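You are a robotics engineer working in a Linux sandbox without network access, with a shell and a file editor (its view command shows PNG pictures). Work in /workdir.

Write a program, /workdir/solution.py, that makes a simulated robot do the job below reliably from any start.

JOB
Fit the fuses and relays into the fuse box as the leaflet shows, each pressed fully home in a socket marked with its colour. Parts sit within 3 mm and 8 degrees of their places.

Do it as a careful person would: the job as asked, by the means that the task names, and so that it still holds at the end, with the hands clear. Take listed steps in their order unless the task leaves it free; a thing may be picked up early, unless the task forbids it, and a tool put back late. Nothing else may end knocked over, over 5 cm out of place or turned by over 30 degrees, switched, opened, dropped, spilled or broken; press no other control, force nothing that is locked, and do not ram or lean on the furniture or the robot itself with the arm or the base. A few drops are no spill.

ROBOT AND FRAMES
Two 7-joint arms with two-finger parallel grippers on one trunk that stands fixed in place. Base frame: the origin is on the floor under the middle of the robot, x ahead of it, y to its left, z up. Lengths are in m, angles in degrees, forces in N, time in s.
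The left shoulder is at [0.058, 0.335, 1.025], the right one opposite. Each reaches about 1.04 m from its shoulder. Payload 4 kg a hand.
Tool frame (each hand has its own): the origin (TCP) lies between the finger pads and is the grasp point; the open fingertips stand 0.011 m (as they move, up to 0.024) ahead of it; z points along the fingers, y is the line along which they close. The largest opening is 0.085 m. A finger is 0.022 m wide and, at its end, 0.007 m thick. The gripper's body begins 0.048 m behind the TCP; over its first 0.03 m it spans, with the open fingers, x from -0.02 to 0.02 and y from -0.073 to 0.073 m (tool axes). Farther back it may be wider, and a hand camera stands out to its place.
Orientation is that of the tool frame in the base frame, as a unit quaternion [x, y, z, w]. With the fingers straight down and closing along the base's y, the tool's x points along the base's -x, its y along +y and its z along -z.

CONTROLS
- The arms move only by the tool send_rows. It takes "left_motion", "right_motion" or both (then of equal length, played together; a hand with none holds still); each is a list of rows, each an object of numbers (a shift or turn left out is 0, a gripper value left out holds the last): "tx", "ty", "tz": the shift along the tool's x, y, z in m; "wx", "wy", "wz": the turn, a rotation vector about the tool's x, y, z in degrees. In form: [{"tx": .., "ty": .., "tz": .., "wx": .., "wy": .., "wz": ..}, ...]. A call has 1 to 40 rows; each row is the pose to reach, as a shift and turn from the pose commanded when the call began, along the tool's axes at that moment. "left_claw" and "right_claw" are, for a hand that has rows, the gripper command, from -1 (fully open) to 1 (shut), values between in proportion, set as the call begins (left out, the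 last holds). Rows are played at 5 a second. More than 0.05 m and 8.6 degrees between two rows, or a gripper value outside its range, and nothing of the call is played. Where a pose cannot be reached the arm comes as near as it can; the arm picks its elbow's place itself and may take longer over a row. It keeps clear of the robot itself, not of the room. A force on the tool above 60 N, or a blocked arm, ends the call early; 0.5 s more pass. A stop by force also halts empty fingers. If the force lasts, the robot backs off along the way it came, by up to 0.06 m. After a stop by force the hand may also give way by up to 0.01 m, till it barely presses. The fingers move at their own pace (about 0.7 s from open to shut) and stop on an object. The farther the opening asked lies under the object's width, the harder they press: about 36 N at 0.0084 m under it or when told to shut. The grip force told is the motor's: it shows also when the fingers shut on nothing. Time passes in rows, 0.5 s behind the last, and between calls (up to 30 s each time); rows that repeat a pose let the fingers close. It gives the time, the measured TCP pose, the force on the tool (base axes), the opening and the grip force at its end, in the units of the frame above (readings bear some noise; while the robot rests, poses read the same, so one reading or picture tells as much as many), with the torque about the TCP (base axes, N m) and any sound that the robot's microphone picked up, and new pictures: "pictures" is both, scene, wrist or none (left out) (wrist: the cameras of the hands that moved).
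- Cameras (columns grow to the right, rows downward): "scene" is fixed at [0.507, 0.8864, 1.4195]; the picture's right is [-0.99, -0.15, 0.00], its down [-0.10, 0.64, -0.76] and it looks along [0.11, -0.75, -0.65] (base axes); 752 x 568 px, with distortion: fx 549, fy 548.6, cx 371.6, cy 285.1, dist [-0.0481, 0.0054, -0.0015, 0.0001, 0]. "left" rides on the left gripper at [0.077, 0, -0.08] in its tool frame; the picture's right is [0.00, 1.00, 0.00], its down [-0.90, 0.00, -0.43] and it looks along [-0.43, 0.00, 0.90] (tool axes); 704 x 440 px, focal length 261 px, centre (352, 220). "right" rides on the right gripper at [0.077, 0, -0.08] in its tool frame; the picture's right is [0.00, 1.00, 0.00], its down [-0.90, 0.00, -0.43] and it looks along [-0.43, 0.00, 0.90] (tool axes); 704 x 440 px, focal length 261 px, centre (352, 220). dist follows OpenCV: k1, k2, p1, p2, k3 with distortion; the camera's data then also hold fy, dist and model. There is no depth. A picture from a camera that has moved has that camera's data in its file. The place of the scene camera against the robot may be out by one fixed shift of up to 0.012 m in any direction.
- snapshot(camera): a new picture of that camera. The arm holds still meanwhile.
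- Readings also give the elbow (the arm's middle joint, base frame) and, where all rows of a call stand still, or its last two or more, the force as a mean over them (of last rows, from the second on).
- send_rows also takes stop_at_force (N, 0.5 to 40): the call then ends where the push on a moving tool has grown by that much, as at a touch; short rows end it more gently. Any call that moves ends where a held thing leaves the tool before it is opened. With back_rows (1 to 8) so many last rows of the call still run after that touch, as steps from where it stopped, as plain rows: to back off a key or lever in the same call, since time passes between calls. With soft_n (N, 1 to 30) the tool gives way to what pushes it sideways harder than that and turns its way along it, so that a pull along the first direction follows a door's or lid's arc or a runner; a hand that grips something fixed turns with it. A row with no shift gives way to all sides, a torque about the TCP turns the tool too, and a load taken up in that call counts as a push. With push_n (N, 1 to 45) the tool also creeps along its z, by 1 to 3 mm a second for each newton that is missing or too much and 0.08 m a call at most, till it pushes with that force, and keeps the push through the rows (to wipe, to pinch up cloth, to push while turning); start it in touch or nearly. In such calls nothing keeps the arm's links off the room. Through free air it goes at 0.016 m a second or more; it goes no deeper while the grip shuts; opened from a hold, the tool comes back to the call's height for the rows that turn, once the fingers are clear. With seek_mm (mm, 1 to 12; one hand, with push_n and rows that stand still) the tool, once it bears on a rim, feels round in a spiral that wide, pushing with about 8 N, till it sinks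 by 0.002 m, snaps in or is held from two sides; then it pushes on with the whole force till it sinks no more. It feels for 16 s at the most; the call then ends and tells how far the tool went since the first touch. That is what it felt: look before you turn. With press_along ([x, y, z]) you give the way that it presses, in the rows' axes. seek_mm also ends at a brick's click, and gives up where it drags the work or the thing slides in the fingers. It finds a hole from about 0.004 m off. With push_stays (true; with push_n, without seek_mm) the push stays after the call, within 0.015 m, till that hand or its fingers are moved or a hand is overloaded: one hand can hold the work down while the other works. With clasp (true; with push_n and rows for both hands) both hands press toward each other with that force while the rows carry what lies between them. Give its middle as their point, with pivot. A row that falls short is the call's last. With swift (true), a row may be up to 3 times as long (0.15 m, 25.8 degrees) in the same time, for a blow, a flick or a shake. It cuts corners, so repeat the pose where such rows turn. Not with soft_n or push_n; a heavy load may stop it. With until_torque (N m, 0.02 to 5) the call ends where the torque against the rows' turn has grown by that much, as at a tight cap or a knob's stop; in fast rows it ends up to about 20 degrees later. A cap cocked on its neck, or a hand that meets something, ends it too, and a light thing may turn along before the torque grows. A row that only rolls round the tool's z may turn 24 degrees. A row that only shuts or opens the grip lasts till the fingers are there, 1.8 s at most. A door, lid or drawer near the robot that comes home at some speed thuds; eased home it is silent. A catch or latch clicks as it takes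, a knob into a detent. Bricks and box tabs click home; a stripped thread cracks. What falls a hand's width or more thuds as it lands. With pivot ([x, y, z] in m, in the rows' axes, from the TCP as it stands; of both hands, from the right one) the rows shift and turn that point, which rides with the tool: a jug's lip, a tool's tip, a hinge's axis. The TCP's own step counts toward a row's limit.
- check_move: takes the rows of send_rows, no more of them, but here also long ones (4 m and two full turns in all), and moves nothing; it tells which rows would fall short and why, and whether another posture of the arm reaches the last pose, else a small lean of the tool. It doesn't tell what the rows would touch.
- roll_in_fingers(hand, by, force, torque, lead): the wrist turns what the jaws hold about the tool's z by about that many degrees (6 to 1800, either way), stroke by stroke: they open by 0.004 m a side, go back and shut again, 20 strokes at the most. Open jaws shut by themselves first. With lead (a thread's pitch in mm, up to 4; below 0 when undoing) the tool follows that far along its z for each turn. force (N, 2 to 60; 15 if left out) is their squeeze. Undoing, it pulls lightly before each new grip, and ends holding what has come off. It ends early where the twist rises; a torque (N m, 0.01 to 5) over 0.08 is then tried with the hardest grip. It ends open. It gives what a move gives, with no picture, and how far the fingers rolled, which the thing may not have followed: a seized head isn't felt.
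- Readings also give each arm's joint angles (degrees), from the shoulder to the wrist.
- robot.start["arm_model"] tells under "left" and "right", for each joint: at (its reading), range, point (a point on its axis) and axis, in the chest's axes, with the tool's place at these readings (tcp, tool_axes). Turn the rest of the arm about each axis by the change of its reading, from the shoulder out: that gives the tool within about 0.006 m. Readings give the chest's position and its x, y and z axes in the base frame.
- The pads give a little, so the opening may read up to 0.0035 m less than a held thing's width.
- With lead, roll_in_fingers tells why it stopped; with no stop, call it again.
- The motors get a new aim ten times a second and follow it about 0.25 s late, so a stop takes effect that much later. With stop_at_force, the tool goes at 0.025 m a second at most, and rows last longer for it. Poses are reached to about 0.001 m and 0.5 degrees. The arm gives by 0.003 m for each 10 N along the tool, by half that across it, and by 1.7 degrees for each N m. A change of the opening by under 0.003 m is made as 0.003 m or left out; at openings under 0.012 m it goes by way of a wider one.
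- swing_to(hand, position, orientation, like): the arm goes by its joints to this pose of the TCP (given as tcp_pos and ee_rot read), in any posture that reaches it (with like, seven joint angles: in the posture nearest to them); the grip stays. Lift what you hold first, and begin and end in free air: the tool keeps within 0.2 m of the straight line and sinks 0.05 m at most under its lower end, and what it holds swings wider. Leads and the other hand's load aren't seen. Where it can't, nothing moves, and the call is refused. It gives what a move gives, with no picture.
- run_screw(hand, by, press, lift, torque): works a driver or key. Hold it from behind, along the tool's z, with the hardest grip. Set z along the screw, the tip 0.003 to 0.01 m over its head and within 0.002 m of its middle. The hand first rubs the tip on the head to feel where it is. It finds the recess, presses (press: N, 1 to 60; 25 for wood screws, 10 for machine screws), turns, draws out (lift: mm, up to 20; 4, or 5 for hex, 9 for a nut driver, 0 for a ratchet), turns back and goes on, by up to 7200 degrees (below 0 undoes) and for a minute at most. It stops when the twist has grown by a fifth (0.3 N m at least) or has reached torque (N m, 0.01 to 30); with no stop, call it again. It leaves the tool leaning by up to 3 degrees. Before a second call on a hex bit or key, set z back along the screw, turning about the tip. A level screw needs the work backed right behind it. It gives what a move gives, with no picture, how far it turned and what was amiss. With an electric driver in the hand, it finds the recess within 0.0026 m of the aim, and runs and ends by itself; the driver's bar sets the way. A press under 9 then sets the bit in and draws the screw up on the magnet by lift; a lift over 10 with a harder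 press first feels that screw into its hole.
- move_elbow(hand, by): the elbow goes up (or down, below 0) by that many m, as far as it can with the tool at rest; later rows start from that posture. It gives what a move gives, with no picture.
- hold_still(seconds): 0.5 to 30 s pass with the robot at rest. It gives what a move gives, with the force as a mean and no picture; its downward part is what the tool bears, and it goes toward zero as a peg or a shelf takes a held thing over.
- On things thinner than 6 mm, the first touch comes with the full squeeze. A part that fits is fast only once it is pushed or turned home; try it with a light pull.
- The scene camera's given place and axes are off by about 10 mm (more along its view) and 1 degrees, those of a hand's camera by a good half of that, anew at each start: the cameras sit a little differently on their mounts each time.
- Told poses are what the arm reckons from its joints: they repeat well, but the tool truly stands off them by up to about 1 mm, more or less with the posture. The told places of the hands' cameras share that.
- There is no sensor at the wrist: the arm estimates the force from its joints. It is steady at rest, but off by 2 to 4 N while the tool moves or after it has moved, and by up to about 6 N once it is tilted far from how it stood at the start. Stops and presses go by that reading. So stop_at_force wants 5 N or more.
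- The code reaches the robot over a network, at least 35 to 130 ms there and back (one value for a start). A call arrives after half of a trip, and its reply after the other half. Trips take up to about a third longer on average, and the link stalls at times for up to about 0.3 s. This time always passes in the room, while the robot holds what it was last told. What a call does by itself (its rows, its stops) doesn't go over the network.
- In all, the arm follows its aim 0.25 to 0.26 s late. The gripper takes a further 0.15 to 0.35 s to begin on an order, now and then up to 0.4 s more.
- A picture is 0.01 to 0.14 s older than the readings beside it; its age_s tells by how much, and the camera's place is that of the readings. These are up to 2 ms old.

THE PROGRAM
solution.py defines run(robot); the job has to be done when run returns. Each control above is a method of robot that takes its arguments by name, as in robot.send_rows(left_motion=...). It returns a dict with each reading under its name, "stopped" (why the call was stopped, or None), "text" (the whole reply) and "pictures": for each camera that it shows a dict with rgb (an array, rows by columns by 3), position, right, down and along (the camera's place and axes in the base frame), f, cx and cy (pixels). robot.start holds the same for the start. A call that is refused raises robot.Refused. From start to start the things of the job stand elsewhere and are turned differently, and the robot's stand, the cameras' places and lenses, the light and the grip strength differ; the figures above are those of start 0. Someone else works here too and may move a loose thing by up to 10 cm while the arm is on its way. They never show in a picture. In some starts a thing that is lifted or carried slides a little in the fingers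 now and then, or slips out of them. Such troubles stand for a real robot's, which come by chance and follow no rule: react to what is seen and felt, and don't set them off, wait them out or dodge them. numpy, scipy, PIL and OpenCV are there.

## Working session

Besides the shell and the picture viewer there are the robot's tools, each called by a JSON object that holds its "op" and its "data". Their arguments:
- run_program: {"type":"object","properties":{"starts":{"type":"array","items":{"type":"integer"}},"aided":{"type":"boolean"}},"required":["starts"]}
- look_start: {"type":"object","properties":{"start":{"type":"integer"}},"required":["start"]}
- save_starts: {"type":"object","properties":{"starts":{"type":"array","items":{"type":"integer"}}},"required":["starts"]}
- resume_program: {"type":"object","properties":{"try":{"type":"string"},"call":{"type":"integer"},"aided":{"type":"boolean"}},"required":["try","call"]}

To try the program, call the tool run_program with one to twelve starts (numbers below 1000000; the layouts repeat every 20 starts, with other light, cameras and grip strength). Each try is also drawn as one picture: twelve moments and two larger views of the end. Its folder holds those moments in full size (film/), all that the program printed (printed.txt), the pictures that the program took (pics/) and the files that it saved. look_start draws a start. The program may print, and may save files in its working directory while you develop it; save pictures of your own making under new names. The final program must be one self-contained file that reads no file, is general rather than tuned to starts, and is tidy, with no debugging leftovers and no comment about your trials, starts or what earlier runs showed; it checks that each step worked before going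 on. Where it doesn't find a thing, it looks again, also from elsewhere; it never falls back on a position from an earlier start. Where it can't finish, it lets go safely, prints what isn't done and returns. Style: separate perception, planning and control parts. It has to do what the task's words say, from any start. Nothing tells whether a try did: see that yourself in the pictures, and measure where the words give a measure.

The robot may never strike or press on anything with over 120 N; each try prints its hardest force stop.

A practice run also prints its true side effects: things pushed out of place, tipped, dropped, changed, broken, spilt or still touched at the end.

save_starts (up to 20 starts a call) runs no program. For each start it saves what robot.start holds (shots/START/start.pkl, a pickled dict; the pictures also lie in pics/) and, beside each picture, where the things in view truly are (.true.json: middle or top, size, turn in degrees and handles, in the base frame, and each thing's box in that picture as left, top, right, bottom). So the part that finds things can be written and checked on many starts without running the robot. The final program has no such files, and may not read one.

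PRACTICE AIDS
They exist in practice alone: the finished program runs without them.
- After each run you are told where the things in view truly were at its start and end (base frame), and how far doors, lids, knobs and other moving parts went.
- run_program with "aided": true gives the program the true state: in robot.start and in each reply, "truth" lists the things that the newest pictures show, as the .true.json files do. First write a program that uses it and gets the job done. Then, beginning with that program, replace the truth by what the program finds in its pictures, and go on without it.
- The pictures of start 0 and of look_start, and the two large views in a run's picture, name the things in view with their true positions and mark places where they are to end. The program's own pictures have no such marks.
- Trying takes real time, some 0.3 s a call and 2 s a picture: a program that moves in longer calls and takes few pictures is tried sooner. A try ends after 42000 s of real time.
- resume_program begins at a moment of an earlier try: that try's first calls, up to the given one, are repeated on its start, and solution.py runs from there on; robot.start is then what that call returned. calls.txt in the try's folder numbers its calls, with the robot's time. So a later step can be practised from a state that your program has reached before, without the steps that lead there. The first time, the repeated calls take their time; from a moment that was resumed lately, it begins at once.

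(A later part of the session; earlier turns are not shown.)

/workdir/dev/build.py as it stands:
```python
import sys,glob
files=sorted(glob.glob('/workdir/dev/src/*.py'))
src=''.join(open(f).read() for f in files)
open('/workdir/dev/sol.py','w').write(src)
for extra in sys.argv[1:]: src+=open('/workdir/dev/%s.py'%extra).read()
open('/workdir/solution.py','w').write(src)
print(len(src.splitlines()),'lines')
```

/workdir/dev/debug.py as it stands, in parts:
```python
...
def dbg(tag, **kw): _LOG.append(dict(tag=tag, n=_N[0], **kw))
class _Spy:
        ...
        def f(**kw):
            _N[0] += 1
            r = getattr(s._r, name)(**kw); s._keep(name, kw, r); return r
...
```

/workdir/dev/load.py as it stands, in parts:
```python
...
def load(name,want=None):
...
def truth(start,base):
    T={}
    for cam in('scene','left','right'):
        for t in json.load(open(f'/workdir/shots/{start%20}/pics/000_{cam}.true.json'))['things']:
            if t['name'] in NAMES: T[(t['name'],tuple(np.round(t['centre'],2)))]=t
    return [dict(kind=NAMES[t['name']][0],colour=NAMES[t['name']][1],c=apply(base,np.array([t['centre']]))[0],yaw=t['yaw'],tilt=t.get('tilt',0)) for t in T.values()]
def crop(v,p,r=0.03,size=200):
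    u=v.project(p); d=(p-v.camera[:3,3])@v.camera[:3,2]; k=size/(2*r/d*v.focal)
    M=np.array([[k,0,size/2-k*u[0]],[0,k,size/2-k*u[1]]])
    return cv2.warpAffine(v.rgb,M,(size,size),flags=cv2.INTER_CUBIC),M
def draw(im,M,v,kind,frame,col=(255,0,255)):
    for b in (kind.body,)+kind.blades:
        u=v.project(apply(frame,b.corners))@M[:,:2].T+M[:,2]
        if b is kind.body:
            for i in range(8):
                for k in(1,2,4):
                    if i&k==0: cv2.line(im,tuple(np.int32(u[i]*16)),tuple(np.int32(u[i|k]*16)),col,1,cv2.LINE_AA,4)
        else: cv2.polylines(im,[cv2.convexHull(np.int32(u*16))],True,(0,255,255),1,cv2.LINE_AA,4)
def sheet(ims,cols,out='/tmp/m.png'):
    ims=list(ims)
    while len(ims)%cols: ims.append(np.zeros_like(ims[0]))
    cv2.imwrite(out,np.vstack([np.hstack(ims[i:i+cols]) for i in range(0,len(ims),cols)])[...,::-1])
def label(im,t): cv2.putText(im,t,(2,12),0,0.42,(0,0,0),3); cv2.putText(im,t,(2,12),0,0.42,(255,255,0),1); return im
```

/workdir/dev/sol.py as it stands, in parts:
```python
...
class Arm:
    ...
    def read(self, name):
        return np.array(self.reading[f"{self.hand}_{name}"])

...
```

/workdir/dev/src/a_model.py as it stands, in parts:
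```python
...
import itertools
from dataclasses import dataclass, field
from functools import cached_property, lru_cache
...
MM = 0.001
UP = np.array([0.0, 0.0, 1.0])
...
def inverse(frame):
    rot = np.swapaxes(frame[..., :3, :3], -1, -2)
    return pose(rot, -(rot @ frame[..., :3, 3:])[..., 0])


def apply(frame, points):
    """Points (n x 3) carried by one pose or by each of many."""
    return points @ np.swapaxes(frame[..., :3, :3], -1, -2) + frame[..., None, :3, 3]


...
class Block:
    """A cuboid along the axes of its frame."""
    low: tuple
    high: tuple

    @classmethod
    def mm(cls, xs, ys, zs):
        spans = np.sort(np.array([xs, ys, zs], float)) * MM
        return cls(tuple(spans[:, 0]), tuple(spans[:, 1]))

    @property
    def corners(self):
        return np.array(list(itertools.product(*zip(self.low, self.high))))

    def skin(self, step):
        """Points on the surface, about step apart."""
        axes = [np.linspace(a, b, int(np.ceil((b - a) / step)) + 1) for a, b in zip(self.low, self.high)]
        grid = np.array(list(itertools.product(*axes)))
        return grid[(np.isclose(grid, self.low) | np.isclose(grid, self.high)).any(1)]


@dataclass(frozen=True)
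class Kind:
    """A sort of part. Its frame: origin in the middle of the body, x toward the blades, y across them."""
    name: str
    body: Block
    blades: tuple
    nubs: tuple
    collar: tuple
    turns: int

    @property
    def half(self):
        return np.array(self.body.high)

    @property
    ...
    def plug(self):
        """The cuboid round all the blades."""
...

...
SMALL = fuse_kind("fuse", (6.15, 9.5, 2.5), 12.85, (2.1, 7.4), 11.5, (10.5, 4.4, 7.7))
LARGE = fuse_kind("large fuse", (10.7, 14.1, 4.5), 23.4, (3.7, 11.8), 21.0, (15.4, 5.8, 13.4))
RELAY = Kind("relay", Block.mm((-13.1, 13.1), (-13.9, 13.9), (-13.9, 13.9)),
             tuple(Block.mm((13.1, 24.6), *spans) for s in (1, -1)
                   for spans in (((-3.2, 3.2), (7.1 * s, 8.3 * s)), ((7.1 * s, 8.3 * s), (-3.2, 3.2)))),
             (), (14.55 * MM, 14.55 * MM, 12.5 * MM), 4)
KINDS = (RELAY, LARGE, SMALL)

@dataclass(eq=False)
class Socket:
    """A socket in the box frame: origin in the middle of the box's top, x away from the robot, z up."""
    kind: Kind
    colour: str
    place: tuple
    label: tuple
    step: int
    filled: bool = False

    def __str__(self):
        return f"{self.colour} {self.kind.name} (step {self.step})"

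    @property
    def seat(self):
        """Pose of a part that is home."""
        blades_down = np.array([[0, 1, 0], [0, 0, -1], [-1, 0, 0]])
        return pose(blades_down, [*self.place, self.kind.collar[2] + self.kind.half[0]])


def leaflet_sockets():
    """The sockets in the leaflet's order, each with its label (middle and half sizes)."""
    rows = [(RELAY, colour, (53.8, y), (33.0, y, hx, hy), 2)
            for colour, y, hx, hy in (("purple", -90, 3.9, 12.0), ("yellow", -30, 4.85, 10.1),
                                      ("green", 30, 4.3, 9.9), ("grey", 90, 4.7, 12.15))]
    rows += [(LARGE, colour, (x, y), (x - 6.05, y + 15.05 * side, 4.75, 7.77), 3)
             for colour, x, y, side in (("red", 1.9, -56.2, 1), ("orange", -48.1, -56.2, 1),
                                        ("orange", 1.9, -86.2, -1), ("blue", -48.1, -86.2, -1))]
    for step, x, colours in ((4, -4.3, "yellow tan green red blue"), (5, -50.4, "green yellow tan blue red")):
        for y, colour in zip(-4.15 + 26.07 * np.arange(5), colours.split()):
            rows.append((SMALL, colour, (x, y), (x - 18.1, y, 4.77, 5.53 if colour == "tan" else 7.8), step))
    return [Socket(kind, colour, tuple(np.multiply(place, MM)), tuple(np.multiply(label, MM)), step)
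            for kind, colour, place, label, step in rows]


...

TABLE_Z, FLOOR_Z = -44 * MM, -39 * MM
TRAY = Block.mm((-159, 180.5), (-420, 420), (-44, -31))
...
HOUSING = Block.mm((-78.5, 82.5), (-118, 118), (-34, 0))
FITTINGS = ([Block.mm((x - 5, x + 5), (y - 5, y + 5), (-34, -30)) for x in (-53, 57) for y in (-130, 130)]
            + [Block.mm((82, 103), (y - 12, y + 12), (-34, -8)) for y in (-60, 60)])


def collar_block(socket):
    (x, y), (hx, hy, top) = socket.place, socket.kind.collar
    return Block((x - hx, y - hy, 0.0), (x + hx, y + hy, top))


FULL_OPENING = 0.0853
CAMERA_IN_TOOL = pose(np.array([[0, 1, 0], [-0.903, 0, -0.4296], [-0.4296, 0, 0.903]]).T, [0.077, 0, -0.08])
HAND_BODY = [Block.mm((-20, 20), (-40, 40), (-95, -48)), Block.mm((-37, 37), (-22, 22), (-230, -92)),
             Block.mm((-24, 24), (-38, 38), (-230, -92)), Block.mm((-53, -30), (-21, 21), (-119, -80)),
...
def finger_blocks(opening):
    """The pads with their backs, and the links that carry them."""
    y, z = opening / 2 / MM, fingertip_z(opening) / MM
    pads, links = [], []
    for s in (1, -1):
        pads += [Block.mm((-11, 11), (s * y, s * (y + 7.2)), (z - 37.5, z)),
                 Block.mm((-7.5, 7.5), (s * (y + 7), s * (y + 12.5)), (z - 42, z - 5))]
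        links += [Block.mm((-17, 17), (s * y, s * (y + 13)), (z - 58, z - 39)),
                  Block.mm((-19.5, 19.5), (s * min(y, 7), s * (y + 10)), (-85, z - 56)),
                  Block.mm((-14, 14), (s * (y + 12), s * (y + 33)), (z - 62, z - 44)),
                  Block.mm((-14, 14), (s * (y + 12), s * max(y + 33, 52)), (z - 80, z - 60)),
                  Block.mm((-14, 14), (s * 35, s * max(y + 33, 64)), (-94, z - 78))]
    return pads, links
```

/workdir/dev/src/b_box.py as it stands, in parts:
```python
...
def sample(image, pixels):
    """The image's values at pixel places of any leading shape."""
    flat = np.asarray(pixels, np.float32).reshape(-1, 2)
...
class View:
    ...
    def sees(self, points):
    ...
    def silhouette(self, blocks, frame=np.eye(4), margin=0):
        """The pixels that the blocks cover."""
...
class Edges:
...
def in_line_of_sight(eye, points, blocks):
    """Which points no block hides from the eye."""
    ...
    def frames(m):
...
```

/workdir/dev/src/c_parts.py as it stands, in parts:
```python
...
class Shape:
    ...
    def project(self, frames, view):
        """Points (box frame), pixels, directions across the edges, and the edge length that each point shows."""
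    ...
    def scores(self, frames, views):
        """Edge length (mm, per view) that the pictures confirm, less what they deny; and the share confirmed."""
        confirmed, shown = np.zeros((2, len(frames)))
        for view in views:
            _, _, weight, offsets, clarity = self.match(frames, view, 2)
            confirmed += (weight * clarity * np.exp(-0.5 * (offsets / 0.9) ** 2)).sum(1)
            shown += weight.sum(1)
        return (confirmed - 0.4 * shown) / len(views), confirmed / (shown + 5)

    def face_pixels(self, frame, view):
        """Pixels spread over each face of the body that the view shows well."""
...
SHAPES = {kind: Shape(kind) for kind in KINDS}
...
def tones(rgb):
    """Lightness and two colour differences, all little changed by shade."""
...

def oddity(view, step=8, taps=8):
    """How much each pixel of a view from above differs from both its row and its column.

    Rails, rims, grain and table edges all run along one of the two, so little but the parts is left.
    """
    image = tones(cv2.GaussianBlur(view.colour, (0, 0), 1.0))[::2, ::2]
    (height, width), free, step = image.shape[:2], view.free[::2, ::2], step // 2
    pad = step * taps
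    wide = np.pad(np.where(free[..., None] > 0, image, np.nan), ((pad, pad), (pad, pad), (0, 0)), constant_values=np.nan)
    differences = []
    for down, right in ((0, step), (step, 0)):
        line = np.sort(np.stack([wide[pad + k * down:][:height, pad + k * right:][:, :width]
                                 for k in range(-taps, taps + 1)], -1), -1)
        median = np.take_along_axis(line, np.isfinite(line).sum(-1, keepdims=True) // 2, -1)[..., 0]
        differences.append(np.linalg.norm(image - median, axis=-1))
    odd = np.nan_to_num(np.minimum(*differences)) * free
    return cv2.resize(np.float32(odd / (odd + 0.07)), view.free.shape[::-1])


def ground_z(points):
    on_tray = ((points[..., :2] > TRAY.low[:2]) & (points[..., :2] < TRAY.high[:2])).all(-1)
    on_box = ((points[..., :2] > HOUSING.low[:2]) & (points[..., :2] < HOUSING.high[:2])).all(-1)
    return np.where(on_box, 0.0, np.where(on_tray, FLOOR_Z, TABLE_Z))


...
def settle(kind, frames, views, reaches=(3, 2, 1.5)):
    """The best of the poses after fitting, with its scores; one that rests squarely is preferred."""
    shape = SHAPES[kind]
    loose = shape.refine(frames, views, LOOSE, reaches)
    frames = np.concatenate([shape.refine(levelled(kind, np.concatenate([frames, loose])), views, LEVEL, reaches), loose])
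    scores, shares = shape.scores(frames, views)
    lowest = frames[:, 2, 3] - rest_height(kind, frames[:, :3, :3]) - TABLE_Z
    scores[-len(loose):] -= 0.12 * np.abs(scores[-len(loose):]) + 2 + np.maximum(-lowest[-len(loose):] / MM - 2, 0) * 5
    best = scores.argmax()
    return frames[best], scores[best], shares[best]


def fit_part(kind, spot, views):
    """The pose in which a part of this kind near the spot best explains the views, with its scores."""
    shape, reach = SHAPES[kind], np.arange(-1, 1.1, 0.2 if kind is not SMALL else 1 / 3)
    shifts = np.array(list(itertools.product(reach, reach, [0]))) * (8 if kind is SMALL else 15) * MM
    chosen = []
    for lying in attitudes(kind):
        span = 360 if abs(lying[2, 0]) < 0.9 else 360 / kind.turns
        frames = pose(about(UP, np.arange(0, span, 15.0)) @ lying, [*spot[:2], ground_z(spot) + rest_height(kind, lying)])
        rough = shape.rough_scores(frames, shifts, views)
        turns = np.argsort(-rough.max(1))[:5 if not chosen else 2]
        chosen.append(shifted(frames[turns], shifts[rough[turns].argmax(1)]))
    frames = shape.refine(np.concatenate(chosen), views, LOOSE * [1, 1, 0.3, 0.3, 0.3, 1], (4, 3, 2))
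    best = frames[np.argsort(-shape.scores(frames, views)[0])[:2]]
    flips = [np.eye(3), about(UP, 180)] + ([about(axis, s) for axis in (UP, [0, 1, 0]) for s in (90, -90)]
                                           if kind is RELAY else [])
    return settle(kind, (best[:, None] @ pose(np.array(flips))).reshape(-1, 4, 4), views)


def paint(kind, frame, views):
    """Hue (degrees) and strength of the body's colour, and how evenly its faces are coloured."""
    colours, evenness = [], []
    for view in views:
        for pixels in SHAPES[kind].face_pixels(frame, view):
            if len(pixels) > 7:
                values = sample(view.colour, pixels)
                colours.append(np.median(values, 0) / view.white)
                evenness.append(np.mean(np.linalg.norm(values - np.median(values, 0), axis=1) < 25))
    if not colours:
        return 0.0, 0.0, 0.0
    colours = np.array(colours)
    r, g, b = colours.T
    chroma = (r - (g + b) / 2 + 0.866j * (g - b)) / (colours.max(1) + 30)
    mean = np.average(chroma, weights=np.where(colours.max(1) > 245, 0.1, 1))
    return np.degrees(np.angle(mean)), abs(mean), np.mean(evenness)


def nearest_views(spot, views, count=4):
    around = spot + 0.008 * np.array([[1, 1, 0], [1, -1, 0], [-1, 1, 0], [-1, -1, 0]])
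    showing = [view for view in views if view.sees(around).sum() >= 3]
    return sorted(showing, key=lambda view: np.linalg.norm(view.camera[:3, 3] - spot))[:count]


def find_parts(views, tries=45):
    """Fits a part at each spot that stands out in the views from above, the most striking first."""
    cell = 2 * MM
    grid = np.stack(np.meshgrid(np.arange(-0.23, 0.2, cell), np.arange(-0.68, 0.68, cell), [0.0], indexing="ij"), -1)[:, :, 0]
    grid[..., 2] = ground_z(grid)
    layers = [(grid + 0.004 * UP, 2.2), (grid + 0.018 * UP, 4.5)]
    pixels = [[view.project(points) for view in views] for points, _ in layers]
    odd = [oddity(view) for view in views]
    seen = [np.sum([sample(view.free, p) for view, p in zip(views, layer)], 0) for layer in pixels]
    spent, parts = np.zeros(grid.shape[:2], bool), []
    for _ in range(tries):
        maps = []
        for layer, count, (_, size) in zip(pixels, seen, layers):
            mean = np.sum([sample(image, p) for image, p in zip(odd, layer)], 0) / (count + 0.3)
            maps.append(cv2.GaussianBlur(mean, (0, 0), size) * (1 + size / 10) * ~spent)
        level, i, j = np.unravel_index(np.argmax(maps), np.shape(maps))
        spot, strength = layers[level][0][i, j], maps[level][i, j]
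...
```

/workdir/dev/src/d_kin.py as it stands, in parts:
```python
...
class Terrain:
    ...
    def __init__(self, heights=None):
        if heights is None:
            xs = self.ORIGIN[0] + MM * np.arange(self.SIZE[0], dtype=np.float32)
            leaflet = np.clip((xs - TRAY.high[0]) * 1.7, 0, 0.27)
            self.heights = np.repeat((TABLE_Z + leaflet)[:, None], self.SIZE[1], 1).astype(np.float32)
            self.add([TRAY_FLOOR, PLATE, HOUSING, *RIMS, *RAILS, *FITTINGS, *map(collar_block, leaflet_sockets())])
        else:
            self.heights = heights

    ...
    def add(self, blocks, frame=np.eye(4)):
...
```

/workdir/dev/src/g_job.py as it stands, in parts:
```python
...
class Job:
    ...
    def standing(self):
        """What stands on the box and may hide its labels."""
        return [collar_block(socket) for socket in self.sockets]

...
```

View /tmp/m.png

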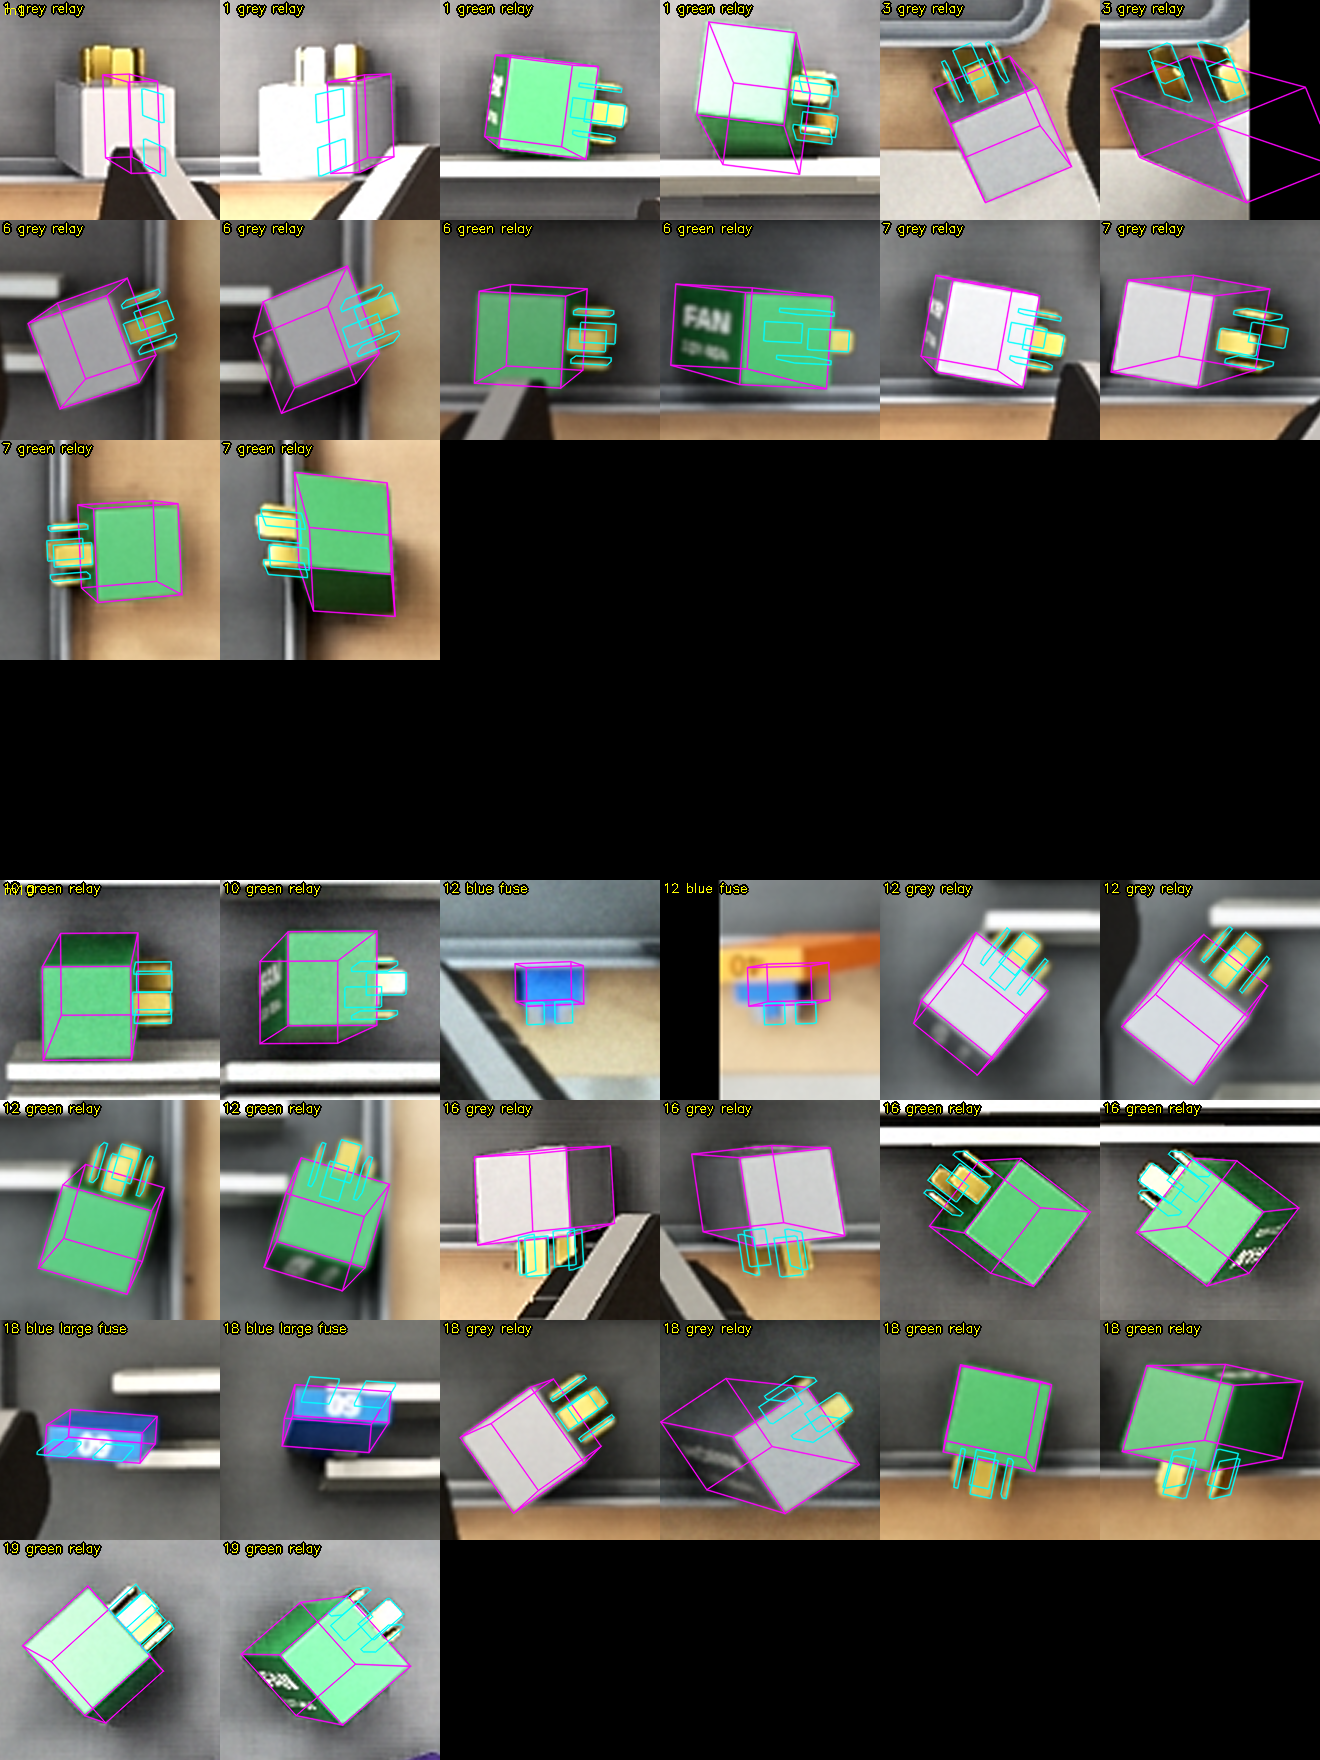

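```bash
cd /workdir && python3 - <<'E'
import pickle,numpy as np,collections
np.set_printoptions(suppress=True,linewidth=200,precision=2)
S=pickle.load(open('/tmp/stats1.pkl','rb'))+pickle.load(open('/tmp/stats10.pkl','rb'))
G=collections.defaultdict(list)
for s in S:
    if s[2][0]!='?': G[s[1],s[2]].append(s[3:])
for k in sorted(G):
    a=np.array(G[k]); print(k,len(a),'min',a.min(0),'med',np.median(a,0),'max',a.max(0))
for c in('tan','yellow'): print(c,[(s[0],round(s[4]),round(s[5],2).item()) for s in S if s[2]==c])
print('extras with chroma or high share')
for s in S:
    if s[2][0]=='?' and abs(float(s[2][2:-1].split()[0]))<195 and (s[5]>0.1 or (s[1]=='relay' and s[3]>0.5)): print(s[:3],np.array(s[3:]))
E
```

```text
('fuse', 'blue') 20 min [   0.57 -171.23    0.23    0.34    0.58] med [   0.83 -156.67    0.44    1.      0.84] max [   0.89 -147.92    0.56    1.      0.9 ]
('fuse', 'green') 20 min [  0.63 130.37   0.23   0.97   0.77] med [  0.78 133.49   0.4    1.     0.84] max [  0.86 139.1    0.52   1.     0.9 ]
('fuse', 'red') 20 min [0.7  1.61 0.37 0.95 0.82] med [0.79 2.41 0.55 1.   0.9 ] max [0.89 3.35 0.66 1.   0.92]
('fuse', 'tan') 20 min [ 0.63 22.28  0.08  1.    0.49] med [ 0.76 46.89  0.21  1.    0.76] max [ 0.86 64.45  0.31  1.    0.81]
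('fuse', 'yellow') 20 min [ 0.61 40.38  0.22  1.    0.69] med [ 0.8  57.6   0.42  1.    0.84] max [ 0.87 62.32  0.63  1.    0.88]
('large fuse', 'blue') 9 min [   0.7  -158.97    0.42    0.61    0.78] med [   0.78 -145.49    0.49    0.9     0.87] max [   0.85 -142.26    0.58    1.      0.91]
('large fuse', 'orange') 20 min [ 0.67 19.59  0.28  0.72  0.62] med [ 0.76 24.67  0.55  0.88  0.83] max [ 0.82 54.58  0.68  1.    0.88]
('large fuse', 'red') 10 min [0.68 0.49 0.33 0.75 0.77] med [0.75 1.8  0.63 0.87 0.88] max [0.8  2.6  0.72 1.   0.92]
('relay', 'green') 10 min [  0.57 106.04   0.32   0.59   0.78] med [  0.69 127.19   0.36   0.75   0.83] max [  0.76 134.22   0.42   1.     0.87]
('relay', 'grey') 9 min [   0.57 -126.19    0.01    0.56    0.42] med [ 0.65 29.51  0.04  0.76  0.54] max [ 0.77 48.11  0.15  0.94  0.6 ]
tan [(1, 53, 0.12), (1, 53, 0.16), (3, 46, 0.16), (3, 49, 0.18), (5, 46, 0.29), (5, 44, 0.3), (6, 46, 0.31), (6, 52, 0.26), (7, 44, 0.29), (7, 46, 0.22), (10, 51, 0.24), (10, 64, 0.13), (12, 24, 0.12), (12, 22, 0.14), (16, 47, 0.2), (16, 50, 0.26), (18, 45, 0.22), (18, 43, 0.24), (19, 63, 0.08), (19, 57, 0.17)]
yellow [(1, 57, 0.37), (1, 57, 0.34), (3, 55, 0.31), (3, 56, 0.57), (5, 59, 0.6), (5, 58, 0.44), (6, 62, 0.55), (6, 58, 0.63), (7, 58, 0.35), (7, 58, 0.53), (10, 62, 0.37), (10, 61, 0.52), (12, 40, 0.25), (12, 52, 0.43), (16, 58, 0.47), (16, 59, 0.55), (18, 56, 0.41), (18, 54, 0.22), (19, 60, 0.23), (19, 61, 0.38)]
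extras with chroma or high share
(1, 'relay', '?[ -45. -279.  -23.]') [ 0.75 46.3   0.6   0.76  0.74]
(1, 'relay', '?[  82. -363.  -25.]') [  0.72 -98.7    0.38   0.67   0.77]
(1, 'large fuse', '?[-155.    6.  -21.]') [ 0.71 26.77  0.15  0.44  0.26]
(1, 'relay', '?[-100. -214.  -23.]') [ 0.51 24.97  0.01  0.59  0.26]
(3, 'relay', '?[  72. -202.  -24.]') [ 0.74 44.33  0.63  0.69  0.85]
(3, 'relay', '?[-118. -116.  -24.]') [  0.62 -96.78   0.37   0.97   0.78]
(3, 'relay', '?[  78. -127.  -14.]') [ 0.62 28.45  0.04  0.69  0.38]
(3, 'relay', '?[-82. 125. -22.]') [ 0.59 27.41  0.03  0.55  0.35]
(3, 'relay', '?[ 83. -70.  14.]') [0.74 0.   0.   0.   0.46]
(5, 'relay', '?[ 126. -155.  -24.]') [  0.71 -92.57   0.3    0.77   0.79]
(5, 'relay', '?[-103. -211.  -25.]') [ 0.77 46.9   0.59  0.66  0.82]
(5, 'relay', '?[ 78. 128. -14.]') [  0.62 -44.57   0.01   0.69   0.36]
(5, 'relay', '?[ 82.  58. -27.]') [0.64 0.   0.   0.   0.71]
(5, 'relay', '?[ -79. -127.  -16.]') [   0.73 -123.86    0.01    0.34    0.37]
(6, 'relay', '?[ 126. -249.  -24.]') [  0.57 -89.09   0.23   0.75   0.83]
(6, 'relay', '?[-130. -180.  -25.]') [ 0.68 52.14  0.59  0.86  0.85]
(6, 'relay', '?[-81. 125. -22.]') [   0.59 -152.37    0.01    0.62    0.34]
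(6, 'large fuse', '?[-133. -438.  -33.]') [ 0.55 37.44  0.21  1.    0.24]
(7, 'fuse', '?[-154. -277.  -34.]') [   0.51 -121.2     0.14    0.56     nan]
(7, 'relay', '?[-123. -367.  -24.]') [ 0.77 45.67  0.64  0.64  0.82]
(7, 'relay', '?[-168. -278.  -30.]') [  0.53 -99.14   0.41   0.46   0.56]
(7, 'relay', '?[-175. -219.  -30.]') [ 0.51 31.82  0.3   0.62  0.49]
(10, 'relay', '?[-138. -319.  -24.]') [  0.65 -92.19   0.33   0.75   0.8 ]
(10, 'relay', '?[  96. -359.  -24.]') [ 0.83 46.03  0.62  0.81  0.82]
(10, 'relay', '?[  67. -109.  -25.]') [0.75 0.   0.   0.    nan]
(10, 'relay', '?[ 80. -58.  25.]') [0.71 0.   0.   0.   0.6 ]
(10, 'relay', '?[-79. 126. -26.]') [  0.61 107.9    0.01   0.56   0.4 ]
(10, 'relay', '?[ -81. -125.  -21.]') [  0.61 102.65   0.     0.48   0.39]
(10, 'relay', '?[ 77. 127. -14.]') [ 0.55 44.73  0.01  0.44  0.44]
(12, 'relay', '?[ 112. -282.  -25.]') [  0.6  -91.32   0.26   0.73   0.81]
(12, 'relay', '?[ -23. -487.  -30.]') [ 0.65 44.62  0.62  0.75  0.8 ]
(12, 'relay', '?[ 81. -66.  14.]') [0.64 0.   0.   0.   0.58]
(12, 'relay', '?[80. 58. 25.]') [0.65 0.   0.   0.   0.53]
(16, 'relay', '?[  54. -378.  -22.]') [  0.7  -93.26   0.35   0.73   0.79]
(16, 'relay', '?[-177.  -81.  -29.]') [ 0.69 44.04  0.64  0.59  0.8 ]
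(16, 'relay', '?[-80. 125. -18.]') [   0.66 -119.34    0.01    0.8     0.37]
(18, 'relay', '?[ -36. -309.  -25.]') [ 0.66 46.98  0.56  0.64  0.87]
(18, 'relay', '?[  36. -383.  -25.]') [  0.63 -93.25   0.29   0.73   0.8 ]
(18, 'large fuse', '?[   0. -180.  -14.]') [   0.63 -140.94    0.54    0.58    0.84]
(18, 'fuse', '?[ 183. -606.  -38.]') [ 0.5  38.49  0.1   0.56  0.7 ]
(18, 'relay', '?[-80. 125. -18.]') [  0.67 -97.52   0.01   0.57   0.34]
(19, 'relay', '?[  40. -234.  -25.]') [  0.69 -90.11   0.29   0.64   0.76]
(19, 'relay', '?[  97. -376.  -25.]') [ 0.79 43.79  0.6   0.82  0.8 ]
(19, 'relay', '?[ 82. -57. -27.]') [0.65 0.   0.   0.   0.58]
(19, 'relay', '?[ -80. -126.  -27.]') [ 0.63 13.79  0.    0.18  0.25]
```

```bash
cd /workdir
python3 - <<'E'
s=open('dev/src/c_parts.py').read()
s=s[:s.index("def paint(")]
s=s.replace('''    shape, reach = SHAPES[kind], np.arange(-1, 1.1, 0.2 if kind is not SMALL else 1 / 3)
    shifts = np.array(list(itertools.product(reach, reach, [0]))) * (8 if kind is SMALL else 15) * MM
''','''    shape, steps = SHAPES[kind], round(kind.tip / 0.0036)
    shifts = np.array(list(itertools.product(range(-steps, steps + 1), range(-steps, steps + 1), [0]))) * 2.8 * MM
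''')
s=s.replace('''    best = scores.argmax()
''','''    scores -= 14 * np.maximum(frames[:, 2, 0], 0)
    best = scores.argmax()
''')
s=s.replace("confirmed / (shown + 5)","confirmed / (shown + 12)")
old=s[s.index("def oddity("):s.index("def ground_z(")]
new='''def oddity(view, sockets):
    """How much each pixel of a view from above differs from both its row and its column, from 0 to 1.

    Rails, rims, grain and table edges all run along one of the two, so little but the parts is left.
    On the black box, whatever is bright and not a label, a contact or a fitted part is odd.
    """
    image, free = tones(cv2.GaussianBlur(view.colour, (0, 0), 1.0))[::2, ::2], view.free[::2, ::2]
    step, taps = round(0.95 / (view.camera[2, 3] - FLOOR_Z)), 8
    (height, width), pad = free.shape, step * taps
    wide = np.pad(np.where(free[..., None] > 0, image, np.nan), ((pad, pad), (pad, pad), (0, 0)), constant_values=np.nan)
    differences = []
    for down, right in ((0, step), (step, 0)):
        line = np.sort(np.stack([wide[pad + k * down:][:height, pad + k * right:][:, :width]
                                 for k in range(-taps, taps + 1)], -1), -1)
        median = np.take_along_axis(line, np.isfinite(line).sum(-1, keepdims=True) // 2, -1)[..., 0]
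        differences.append(np.linalg.norm(image - median, axis=-1))
    odd = cv2.resize(np.float32(np.nan_to_num(np.minimum(*differences))), view.free.shape[::-1])
    odd = odd / (odd + 0.07)
    box = view.silhouette([HOUSING, *FITTINGS, *box_blocks(sockets)], margin=2)
    if (box * view.free).any():
        black = np.median(view.light[box * view.free > 0])
        odd[box] = np.clip((view.light[box] - 1.4 * black - 35) / 50, 0, 0.9)
        odd[view.silhouette(FITTINGS + [block for socket in sockets for block in socket.bright_blocks], margin=2)] = 0
    return odd * view.free


'''
s=s.replace(old,new)
s+='''def paint(kind, frame, views):
    """The body's colour as a complex number: hue as its angle, saturation as its size.

    Glare and overexposure only ever bleach, so the most saturated pixels tell the most.
    """
    found = []
    for view in views:
        inside = cv2.erode(np.uint8(view.silhouette([kind.body], frame)), np.ones((3, 3), np.uint8)) * view.free > 0
        values = view.colour[inside]
        values = values[(values.max(1) < 243) & (values.max(1) > 30)] / view.white
        if len(values) > 12:
            r, g, b = values.T
            chroma = (r - (g + b) / 2 + 0.866j * (g - b)) / (values.max(1) + 12)
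            found.append(chroma[np.abs(chroma) >= np.percentile(np.abs(chroma), 50)])
    means = sorted((np.median(some.real) + 1j * np.median(some.imag) for some in found), key=abs)
    return np.mean(means[-2:]) if means else 0j


PAINTS = {SMALL: {"red": (2, 0.75), "tan": (42, 0.36), "yellow": (55, 0.75), "green": (132, 0.6), "blue": (-153, 0.65)},
          LARGE: {"red": (2, 0.8), "orange": (25, 0.75), "blue": (-143, 0.7)},
          RELAY: {"purple": (-93, 0.5), "yellow": (46, 0.75), "green": (128, 0.55), "grey": (0, 0.0)}}


def colour_cost(kind, colour, seen):
    """How unlike the named colour the seen paint is; about 1 is ordinary."""
    hue, saturation = PAINTS[kind][colour]
    if not saturation:
        return (abs(seen) / 0.15) ** 2
    return (np.degrees(np.angle(seen * np.exp(-1j * np.radians(hue)))) / 12) ** 2 + ((abs(seen) - saturation) / 0.17) ** 2


def likeness(kind, frame, views, odd):
    """How much the faces look like those of a part: evenly coloured and unlike the ground."""
    faces = [(view, pixels) for view in views for pixels in SHAPES[kind].face_pixels(frame, view) if len(pixels) > 7]
    if not faces:
        return 0.0
    colours = [sample(view.colour, pixels) for view, pixels in faces]
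    even = np.mean([np.mean(np.linalg.norm(each - np.median(each, 0), axis=1) < 25) for each in colours])
    return min(even / 0.7, 1) * min(np.mean([sample(odd[view], pixels).mean() for view, pixels in faces]) / 0.5, 1)


def nearest_views(spot, views, blocks, count=4):
    around = spot + 0.008 * np.array([[1, 1, 0], [1, -1, 0], [-1, 1, 0], [-1, -1, 0]])
    showing = [view for view in views
               if (view.sees(around) & in_line_of_sight(view.camera[:3, 3], around, blocks)).sum() >= 3]
    return sorted(showing, key=lambda view: np.linalg.norm(view.camera[:3, 3] - spot))[:count]


def find_parts(views, sockets, area, tries):
    """Fits a part at each spot of the area that stands out in the views from above, the most striking first."""
    xs, ys = (np.arange(low, high, 2 * MM) for low, high in zip(area.low[:2], area.high[:2]))
    grid = np.stack(np.meshgrid(xs, ys, [0.0], indexing="ij"), -1)[:, :, 0]
    grid[..., 2] = ground_z(grid)
    layers = [(grid + 0.005 * UP, 2.2), (grid + 0.018 * UP, 4.5)]
    odd = {view: oddity(view, sockets) for view in views}
    left = {view: image.copy() for view, image in odd.items()}
    pixels = [{view: np.float32(view.project(points)) for view in views} for points, _ in layers]
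    counts = [sum(sample(view.free, layer[view]) for view in views) for layer in pixels]
    spent, parts, stale = np.zeros(grid.shape[:2], bool), [], True
    for _ in range(tries):
        if stale:
            maps = np.array([cv2.GaussianBlur(sum(sample(left[view], layer[view]) for view in views) / (count + 0.3),
                                              (0, 0), size) * (1 + size / 10)
                             for layer, count, (_, size) in zip(pixels, counts, layers)])
        level, i, j = np.unravel_index(np.argmax(maps * ~spent), maps.shape)
        spot, stale = layers[level][0][i, j], False
        if maps[level, i, j] < 0.3:
            break
        spent |= np.linalg.norm(grid[..., :2] - spot[:2], axis=-1) < 0.011
        some = nearest_views(spot, views, [HOUSING])
        if len(some) < 2:
            continue
        fits = [(kind, *fit_part(kind, spot, some)) for kind in KINDS]
        dbg("seed", spot=spot, strength=maps[level, i, j], fits=[(f[2], f[3]) for f in fits], views=len(some))
        for kind, frame, score, share in fits:
            quality = share * (0.6 + 0.4 * likeness(kind, frame, some, odd))
            if quality > 0.45:
                parts.append((score * quality, Part(kind, frame, quality, paint(kind, frame, some))))
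            if quality > 0.58 and score == max(fit[2] for fit in fits):
                stale = True
                for view in views:
                    left[view][view.silhouette([kind.body, kind.plug], frame, 3)] = 0
    kept = []
    for _, part in sorted(parts, key=lambda entry: -entry[0]):
        if not any(part.overlaps(other) for other in kept):
            kept.append(part)
    return kept


def name_parts(finds, sockets):
    """The finds that best make up the parts for the open sockets, each given its colour."""
    wanted = [socket for socket in sockets if not socket.filled]
    costs = np.full((len(wanted), len(finds) + len(wanted)), 30.0)
    for (i, socket), (j, find) in itertools.product(enumerate(wanted), enumerate(finds)):
        fits = find.kind is socket.kind
        costs[i, j] = colour_cost(find.kind, socket.colour, find.paint) + 50 * (0.8 - find.quality) if fits else 99
    parts = []
    for i, j in zip(*linear_sum_assignment(costs)):
        if j < len(finds):
            finds[j].colour = wanted[i].colour
            parts.append(finds[j])
    return parts
'''
open('dev/src/c_parts.py','w').write(s)
s=open('dev/src/a_model.py').read()
old=s[s.index("@dataclass(eq=False)\nclass Part:"):s.index("TABLE_Z, FLOOR_Z")]
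new='''@dataclass(eq=False)
class Part:
    """A loose part: its pose in the box frame, how well it was seen, and its paint."""
    kind: Kind
    frame: np.ndarray
    quality: float
    paint: complex
    colour: str = ""
    failures: int = 0

    def __str__(self):
        return f"{self.colour} {self.kind.name}"

    @property
    def place(self):
        return self.frame[:3, 3]

    def overlaps(self, other):
        """Whether the two could not both be where they were seen."""
        for a, b in ((self, other), (other, self)):
            core = np.vstack([0.55 * a.kind.body.corners, np.zeros(3)])
            points = apply(inverse(b.frame) @ a.frame, core)
            if b.kind.body.holds(points).any() or b.kind.plug.holds(points, 2 * MM)[-1]:
                return True
        return False


'''
s=s.replace(old,new)
s=s.replace('''    def skin(self, step):''','''    def holds(self, points, margin=0.0):
        return ((points > np.subtract(self.low, margin)) & (points < np.add(self.high, margin))).all(-1)

    def skin(self, step):''')
s=s.replace('''def leaflet_sockets():''','''    @property
    def collar(self):
        (x, y), (hx, hy, top) = self.place, self.kind.collar
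        return Block((x - hx, y - hy, 0.0), (x + hx, y + hy, top))

    @property
    def part_block(self):
        """The body of a part that is home."""
        corners = apply(self.seat, self.kind.body.corners)
        return Block(tuple(corners.min(0)), tuple(corners.max(0)))

    @property
    def bright_blocks(self):
        """The label, and the fitted part or else the mouth with its contacts."""
        (x, y, hx, hy), collar = self.label, self.collar
        mouth = Block((*collar.low[:2], collar.high[2]), collar.high)
        return [Block((x - hx, y - hy, 0.0), (x + hx, y + hy, 0.0)), self.part_block if self.filled else mouth]


def box_blocks(sockets):
    """What stands on the box."""
    return [socket.collar for socket in sockets] + [socket.part_block for socket in sockets if socket.filled]


def leaflet_sockets():''').replace("self.kind.half[0]])\n\n\n    @property","self.kind.half[0]])\n\n    @property")
old=s[s.index("def collar_block("):s.index("FULL_OPENING =")]
s=s.replace(old,"").replace("from dataclasses import dataclass, field","from dataclasses import dataclass")
s=s.replace("for y in (-60, 60)])\n\n\n","for y in (-60, 60)])\nWORK_AREA = Block.mm((-215, 200), (-680, 680), (-44, 60))\n\n")
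s=s.replace("Block.mm((-19.5, 19.5), (s * min(y, 7), s * (y + 10)), (-85, z - 56)),","Block.mm((-19.5, 19.5), (s * y * 0.7, s * (y + 10)), (z - 75, z - 56)),\n                  Block.mm((-19.5, 19.5), (s * min(y, 7), s * (y + 10)), (-85, z - 75)),")
s=s.replace("Block.mm((-20, 20), (-40, 40), (-95, -48))","Block.mm((-20, 20), (-40, 40), (-95, -55))")
open('dev/src/a_model.py','w').write(s)
s=open('dev/src/d_kin.py').read()
s=s.replace("*map(collar_block, leaflet_sockets())","*box_blocks(leaflet_sockets())")
open('dev/src/d_kin.py','w').write(s)
s=open('dev/src/g_job.py').read()
s=s.replace("[collar_block(socket) for socket in self.sockets]","box_blocks(self.sockets)")
open('dev/src/g_job.py','w').write(s)
E
cat > dev/ev.py <<'E'
import sys; sys.path.insert(0,'/workdir/dev')
from load import *
def centre(p): return apply(p.frame,np.array([[(p.kind.tip-p.kind.half[0])/2,0,0]]))[0]
ims=[];stats=[]
run=sys.argv[1]
for s in map(int,sys.argv[2:]):
    job,V=load(f'{run}_start{s}'); V=[v for v in V if v.tag=='survey'][:16]
    seeds=[]; sol.dbg=lambda tag,**k: seeds.append(k)
    t=time.time(); F=find_parts(V,job.sockets,WORK_AREA,45); P=name_parts(F,job.sockets); T=truth(s,job.arms[0].chain.base)
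    print('start',s,'parts',len(P),'seeds',len(seeds),'time %.1f'%(time.time()-t),'minq %.2f'%min(p.quality for p in P),'extras',[(p.kind.name,(p.place*1e3).round().tolist(),round(float(p.quality),2)) for p in F if p not in P])
    for p in P: stats.append((s,p.kind.name,p.colour,p.quality,np.degrees(np.angle(p.paint)),abs(p.paint)))
    for t in T:
        p=min(P,key=lambda p:np.linalg.norm(centre(p)-t['c'])); e=(centre(p)-t['c'])*1e3
        dy=(np.degrees(np.arctan2(p.frame[1,0],p.frame[0,0]))-t['yaw']+180)%360-180; tilt=np.degrees(np.arccos(-p.frame[2,0]))
        if t['tilt']<20 or t['kind'] is RELAY: dy=0
        if np.linalg.norm(e)>3.5 or p.kind is not t['kind'] or abs(dy)>6 or abs(tilt-t['tilt'])>7 or p.colour!=t['colour']:
            print('  BAD',t['colour'],t['kind'].name,t['c']*1e3,'got',p,e,round(dy),round(tilt),t['tilt'],round(p.quality,2))
            k=min(seeds,key=lambda k:np.linalg.norm(k['spot'][:2]-t['c'][:2])); print('     seed',k['spot']*1e3,round(k['strength'],2),np.array(k['fits']).ravel()*([1,100]*3),k['views'])
            for v in (nearest_views(t['c'],V,[HOUSING])*2)[:2]:
                im,M=crop(v,t['c'],0.035,220); draw(im,M,v,p.kind,p.frame); ims.append(label(im,f'{s} {t["colour"]} {t["kind"].name}'))
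sheet(ims[:36] or [np.zeros((9,9,3),np.uint8)],6,'/tmp/m%s.png'%sys.argv[2])
pickle.dump(stats,open('/tmp/stats%s.pkl'%sys.argv[2],'wb'))
E
cat > dev/stat.py <<'E'
import pickle,numpy as np,collections,sys
np.set_printoptions(suppress=True,linewidth=200,precision=2)
S=sum([pickle.load(open(f'/tmp/stats{k}.pkl','rb')) for k in sys.argv[1:]],[])
G=collections.defaultdict(list)
for s in S: G[s[1],s[2]].append(s[3:])
for k in sorted(G):
    a=np.array(G[k]); print(k,len(a),'min',a.min(0),'med',np.median(a,0),'max',a.max(0))
E
mv dev/stat.py dev/stats.py; python3 dev/build.py debug; export OMP_NUM_THREADS=1; (python3 dev/ev.py 008 1 3 5 6 7 > /tmp/a.txt 2>&1 &  python3 dev/ev.py 008 10 12 16 18 19 > /tmp/b.txt 2>&1; wait); cat /tmp/a.txt /tmp/b.txt; python3 dev/stats.py 1 10
```

```text
1267 lines
start 1 parts 18 seeds 21 time 11.0 minq 0.65 extras [('fuse', [176.0, 399.0, -32.0], 0.52)]
start 3 parts 17 seeds 25 time 11.4 minq 0.59 extras [('fuse', [179.0, 400.0, -35.0], 0.49)]
  BAD yellow fuse [-174.2  201.5  -40. ] got blue fuse [ 38.9 115.    4.4] -133 91 90 0.81
     seed [-87. 128. -34.] 0.52 [-2.2 39.9  0.6 39.4  9.  48.1] 3
start 5 parts 18 seeds 27 time 12.6 minq 0.65 extras [('fuse', [-91.0, -120.0, -29.0], 0.48), ('fuse', [175.0, 397.0, -30.0], 0.46)]
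start 6 parts 18 seeds 40 time 18.3 minq 0.53 extras []
  BAD tan fuse [-62.  374.8 -34.5] got yellow fuse [-1.2 -0.7 -1.9] -1 90 90 0.69
     seed [-63. 370. -34.] 0.83 [-19.   32.6   2.8  42.8  33.9  69.1] 4
  BAD yellow fuse [-171.6  219.5  -39.3] got yellow fuse [ 33.8 -40.5   3.9] -178 92 90 0.75
     seed [-139.  176.  -34.] 0.97 [-9.1 36.9  7.3 45.3 34.7 75. ] 3
start 7 parts 18 seeds 37 time 16.5 minq 0.47 extras [('fuse', [-152.0, -248.0, -26.0], 0.61), ('fuse', [-152.0, -123.0, -30.0], 0.55), ('fuse', [-152.0, -264.0, -26.0], 0.51), ('fuse', [-152.0, -323.0, -26.0], 0.46), ('fuse', [-155.0, -332.0, -38.0], 0.55), ('large fuse', [-149.0, -206.0, -24.0], 0.51), ('fuse', [-185.0, -263.0, -33.0], 0.53), ('fuse', [-180.0, -273.0, -33.0], 0.48)]
start 10 parts 18 seeds 26 time 12.1 minq 0.65 extras [('fuse', [-151.0, -93.0, -26.0], 0.59), ('fuse', [-10.0, -217.0, -31.0], 0.49)]
start 12 parts 17 seeds 36 time 18.4 minq 0.58 extras [('fuse', [-10.0, -190.0, -31.0], 0.49), ('fuse', [-68.0, -192.0, -23.0], 0.47), ('fuse', [-10.0, -375.0, -31.0], 0.49)]
  BAD blue fuse [-168.1  -32.7  -39.5] got orange large fuse [ 16.  -38.9  18.7] -76 0 90 0.72
     seed [-171.  -34.  -39.] 0.74 [10.4 55.6 14.5 50.5 16.4 54.9] 2
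start 16 parts 18 seeds 24 time 11.2 minq 0.65 extras [('fuse', [16.0, -376.0, -29.0], 0.52)]
start 18 parts 18 seeds 26 time 13.8 minq 0.60 extras [('fuse', [-10.0, -189.0, -32.0], 0.52), ('fuse', [179.0, 396.0, -35.0], 0.55), ('fuse', [-91.0, -121.0, -29.0], 0.48)]
start 19 parts 18 seeds 27 time 12.5 minq 0.66 extras [('fuse', [178.0, 396.0, -32.0], 0.53), ('large fuse', [-157.0, -409.0, -25.0], 0.47)]
('fuse', 'blue') 19 min [   0.69 -159.28    0.46] med [   0.82 -147.3     0.6 ] max [   0.87 -140.43    0.69]
('fuse', 'green') 20 min [  0.62 125.74   0.33] med [  0.77 132.18   0.53] max [  0.84 134.35   0.59]
('fuse', 'red') 20 min [0.69 0.97 0.52] med [0.76 1.52 0.7 ] max [0.85 2.34 0.78]
('fuse', 'tan') 20 min [ 0.53 30.79  0.25] med [ 0.75 35.09  0.41] max [ 0.84 38.63  0.51]
('fuse', 'yellow') 19 min [ 0.6  38.81  0.39] med [ 0.76 50.39  0.59] max [ 0.84 58.67  0.7 ]
('large fuse', 'blue') 10 min [   0.62 -152.08    0.51] med [   0.74 -142.05    0.65] max [   0.84 -139.66    0.71]
('large fuse', 'orange') 20 min [ 0.68 18.1   0.56] med [ 0.76 20.86  0.72] max [ 0.83 43.29  0.78]
('large fuse', 'red') 10 min [0.68 0.51 0.7 ] med [0.74 1.44 0.76] max [0.79 3.21 0.84]
('relay', 'green') 10 min [  0.58 125.62   0.43] med [  0.67 132.7    0.53] max [  0.73 136.33   0.61]
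('relay', 'grey') 10 min [   0.58 -152.5     0.01] med [   0.65 -114.62    0.03] max [ 0.75 54.23  0.15]
('relay', 'purple') 10 min [   0.47 -102.94    0.41] med [   0.65 -101.09    0.51] max [  0.75 -98.57   0.55]
('relay', 'yellow') 10 min [ 0.63 42.06  0.67] med [ 0.72 43.93  0.74] max [ 0.82 51.73  0.75]
```

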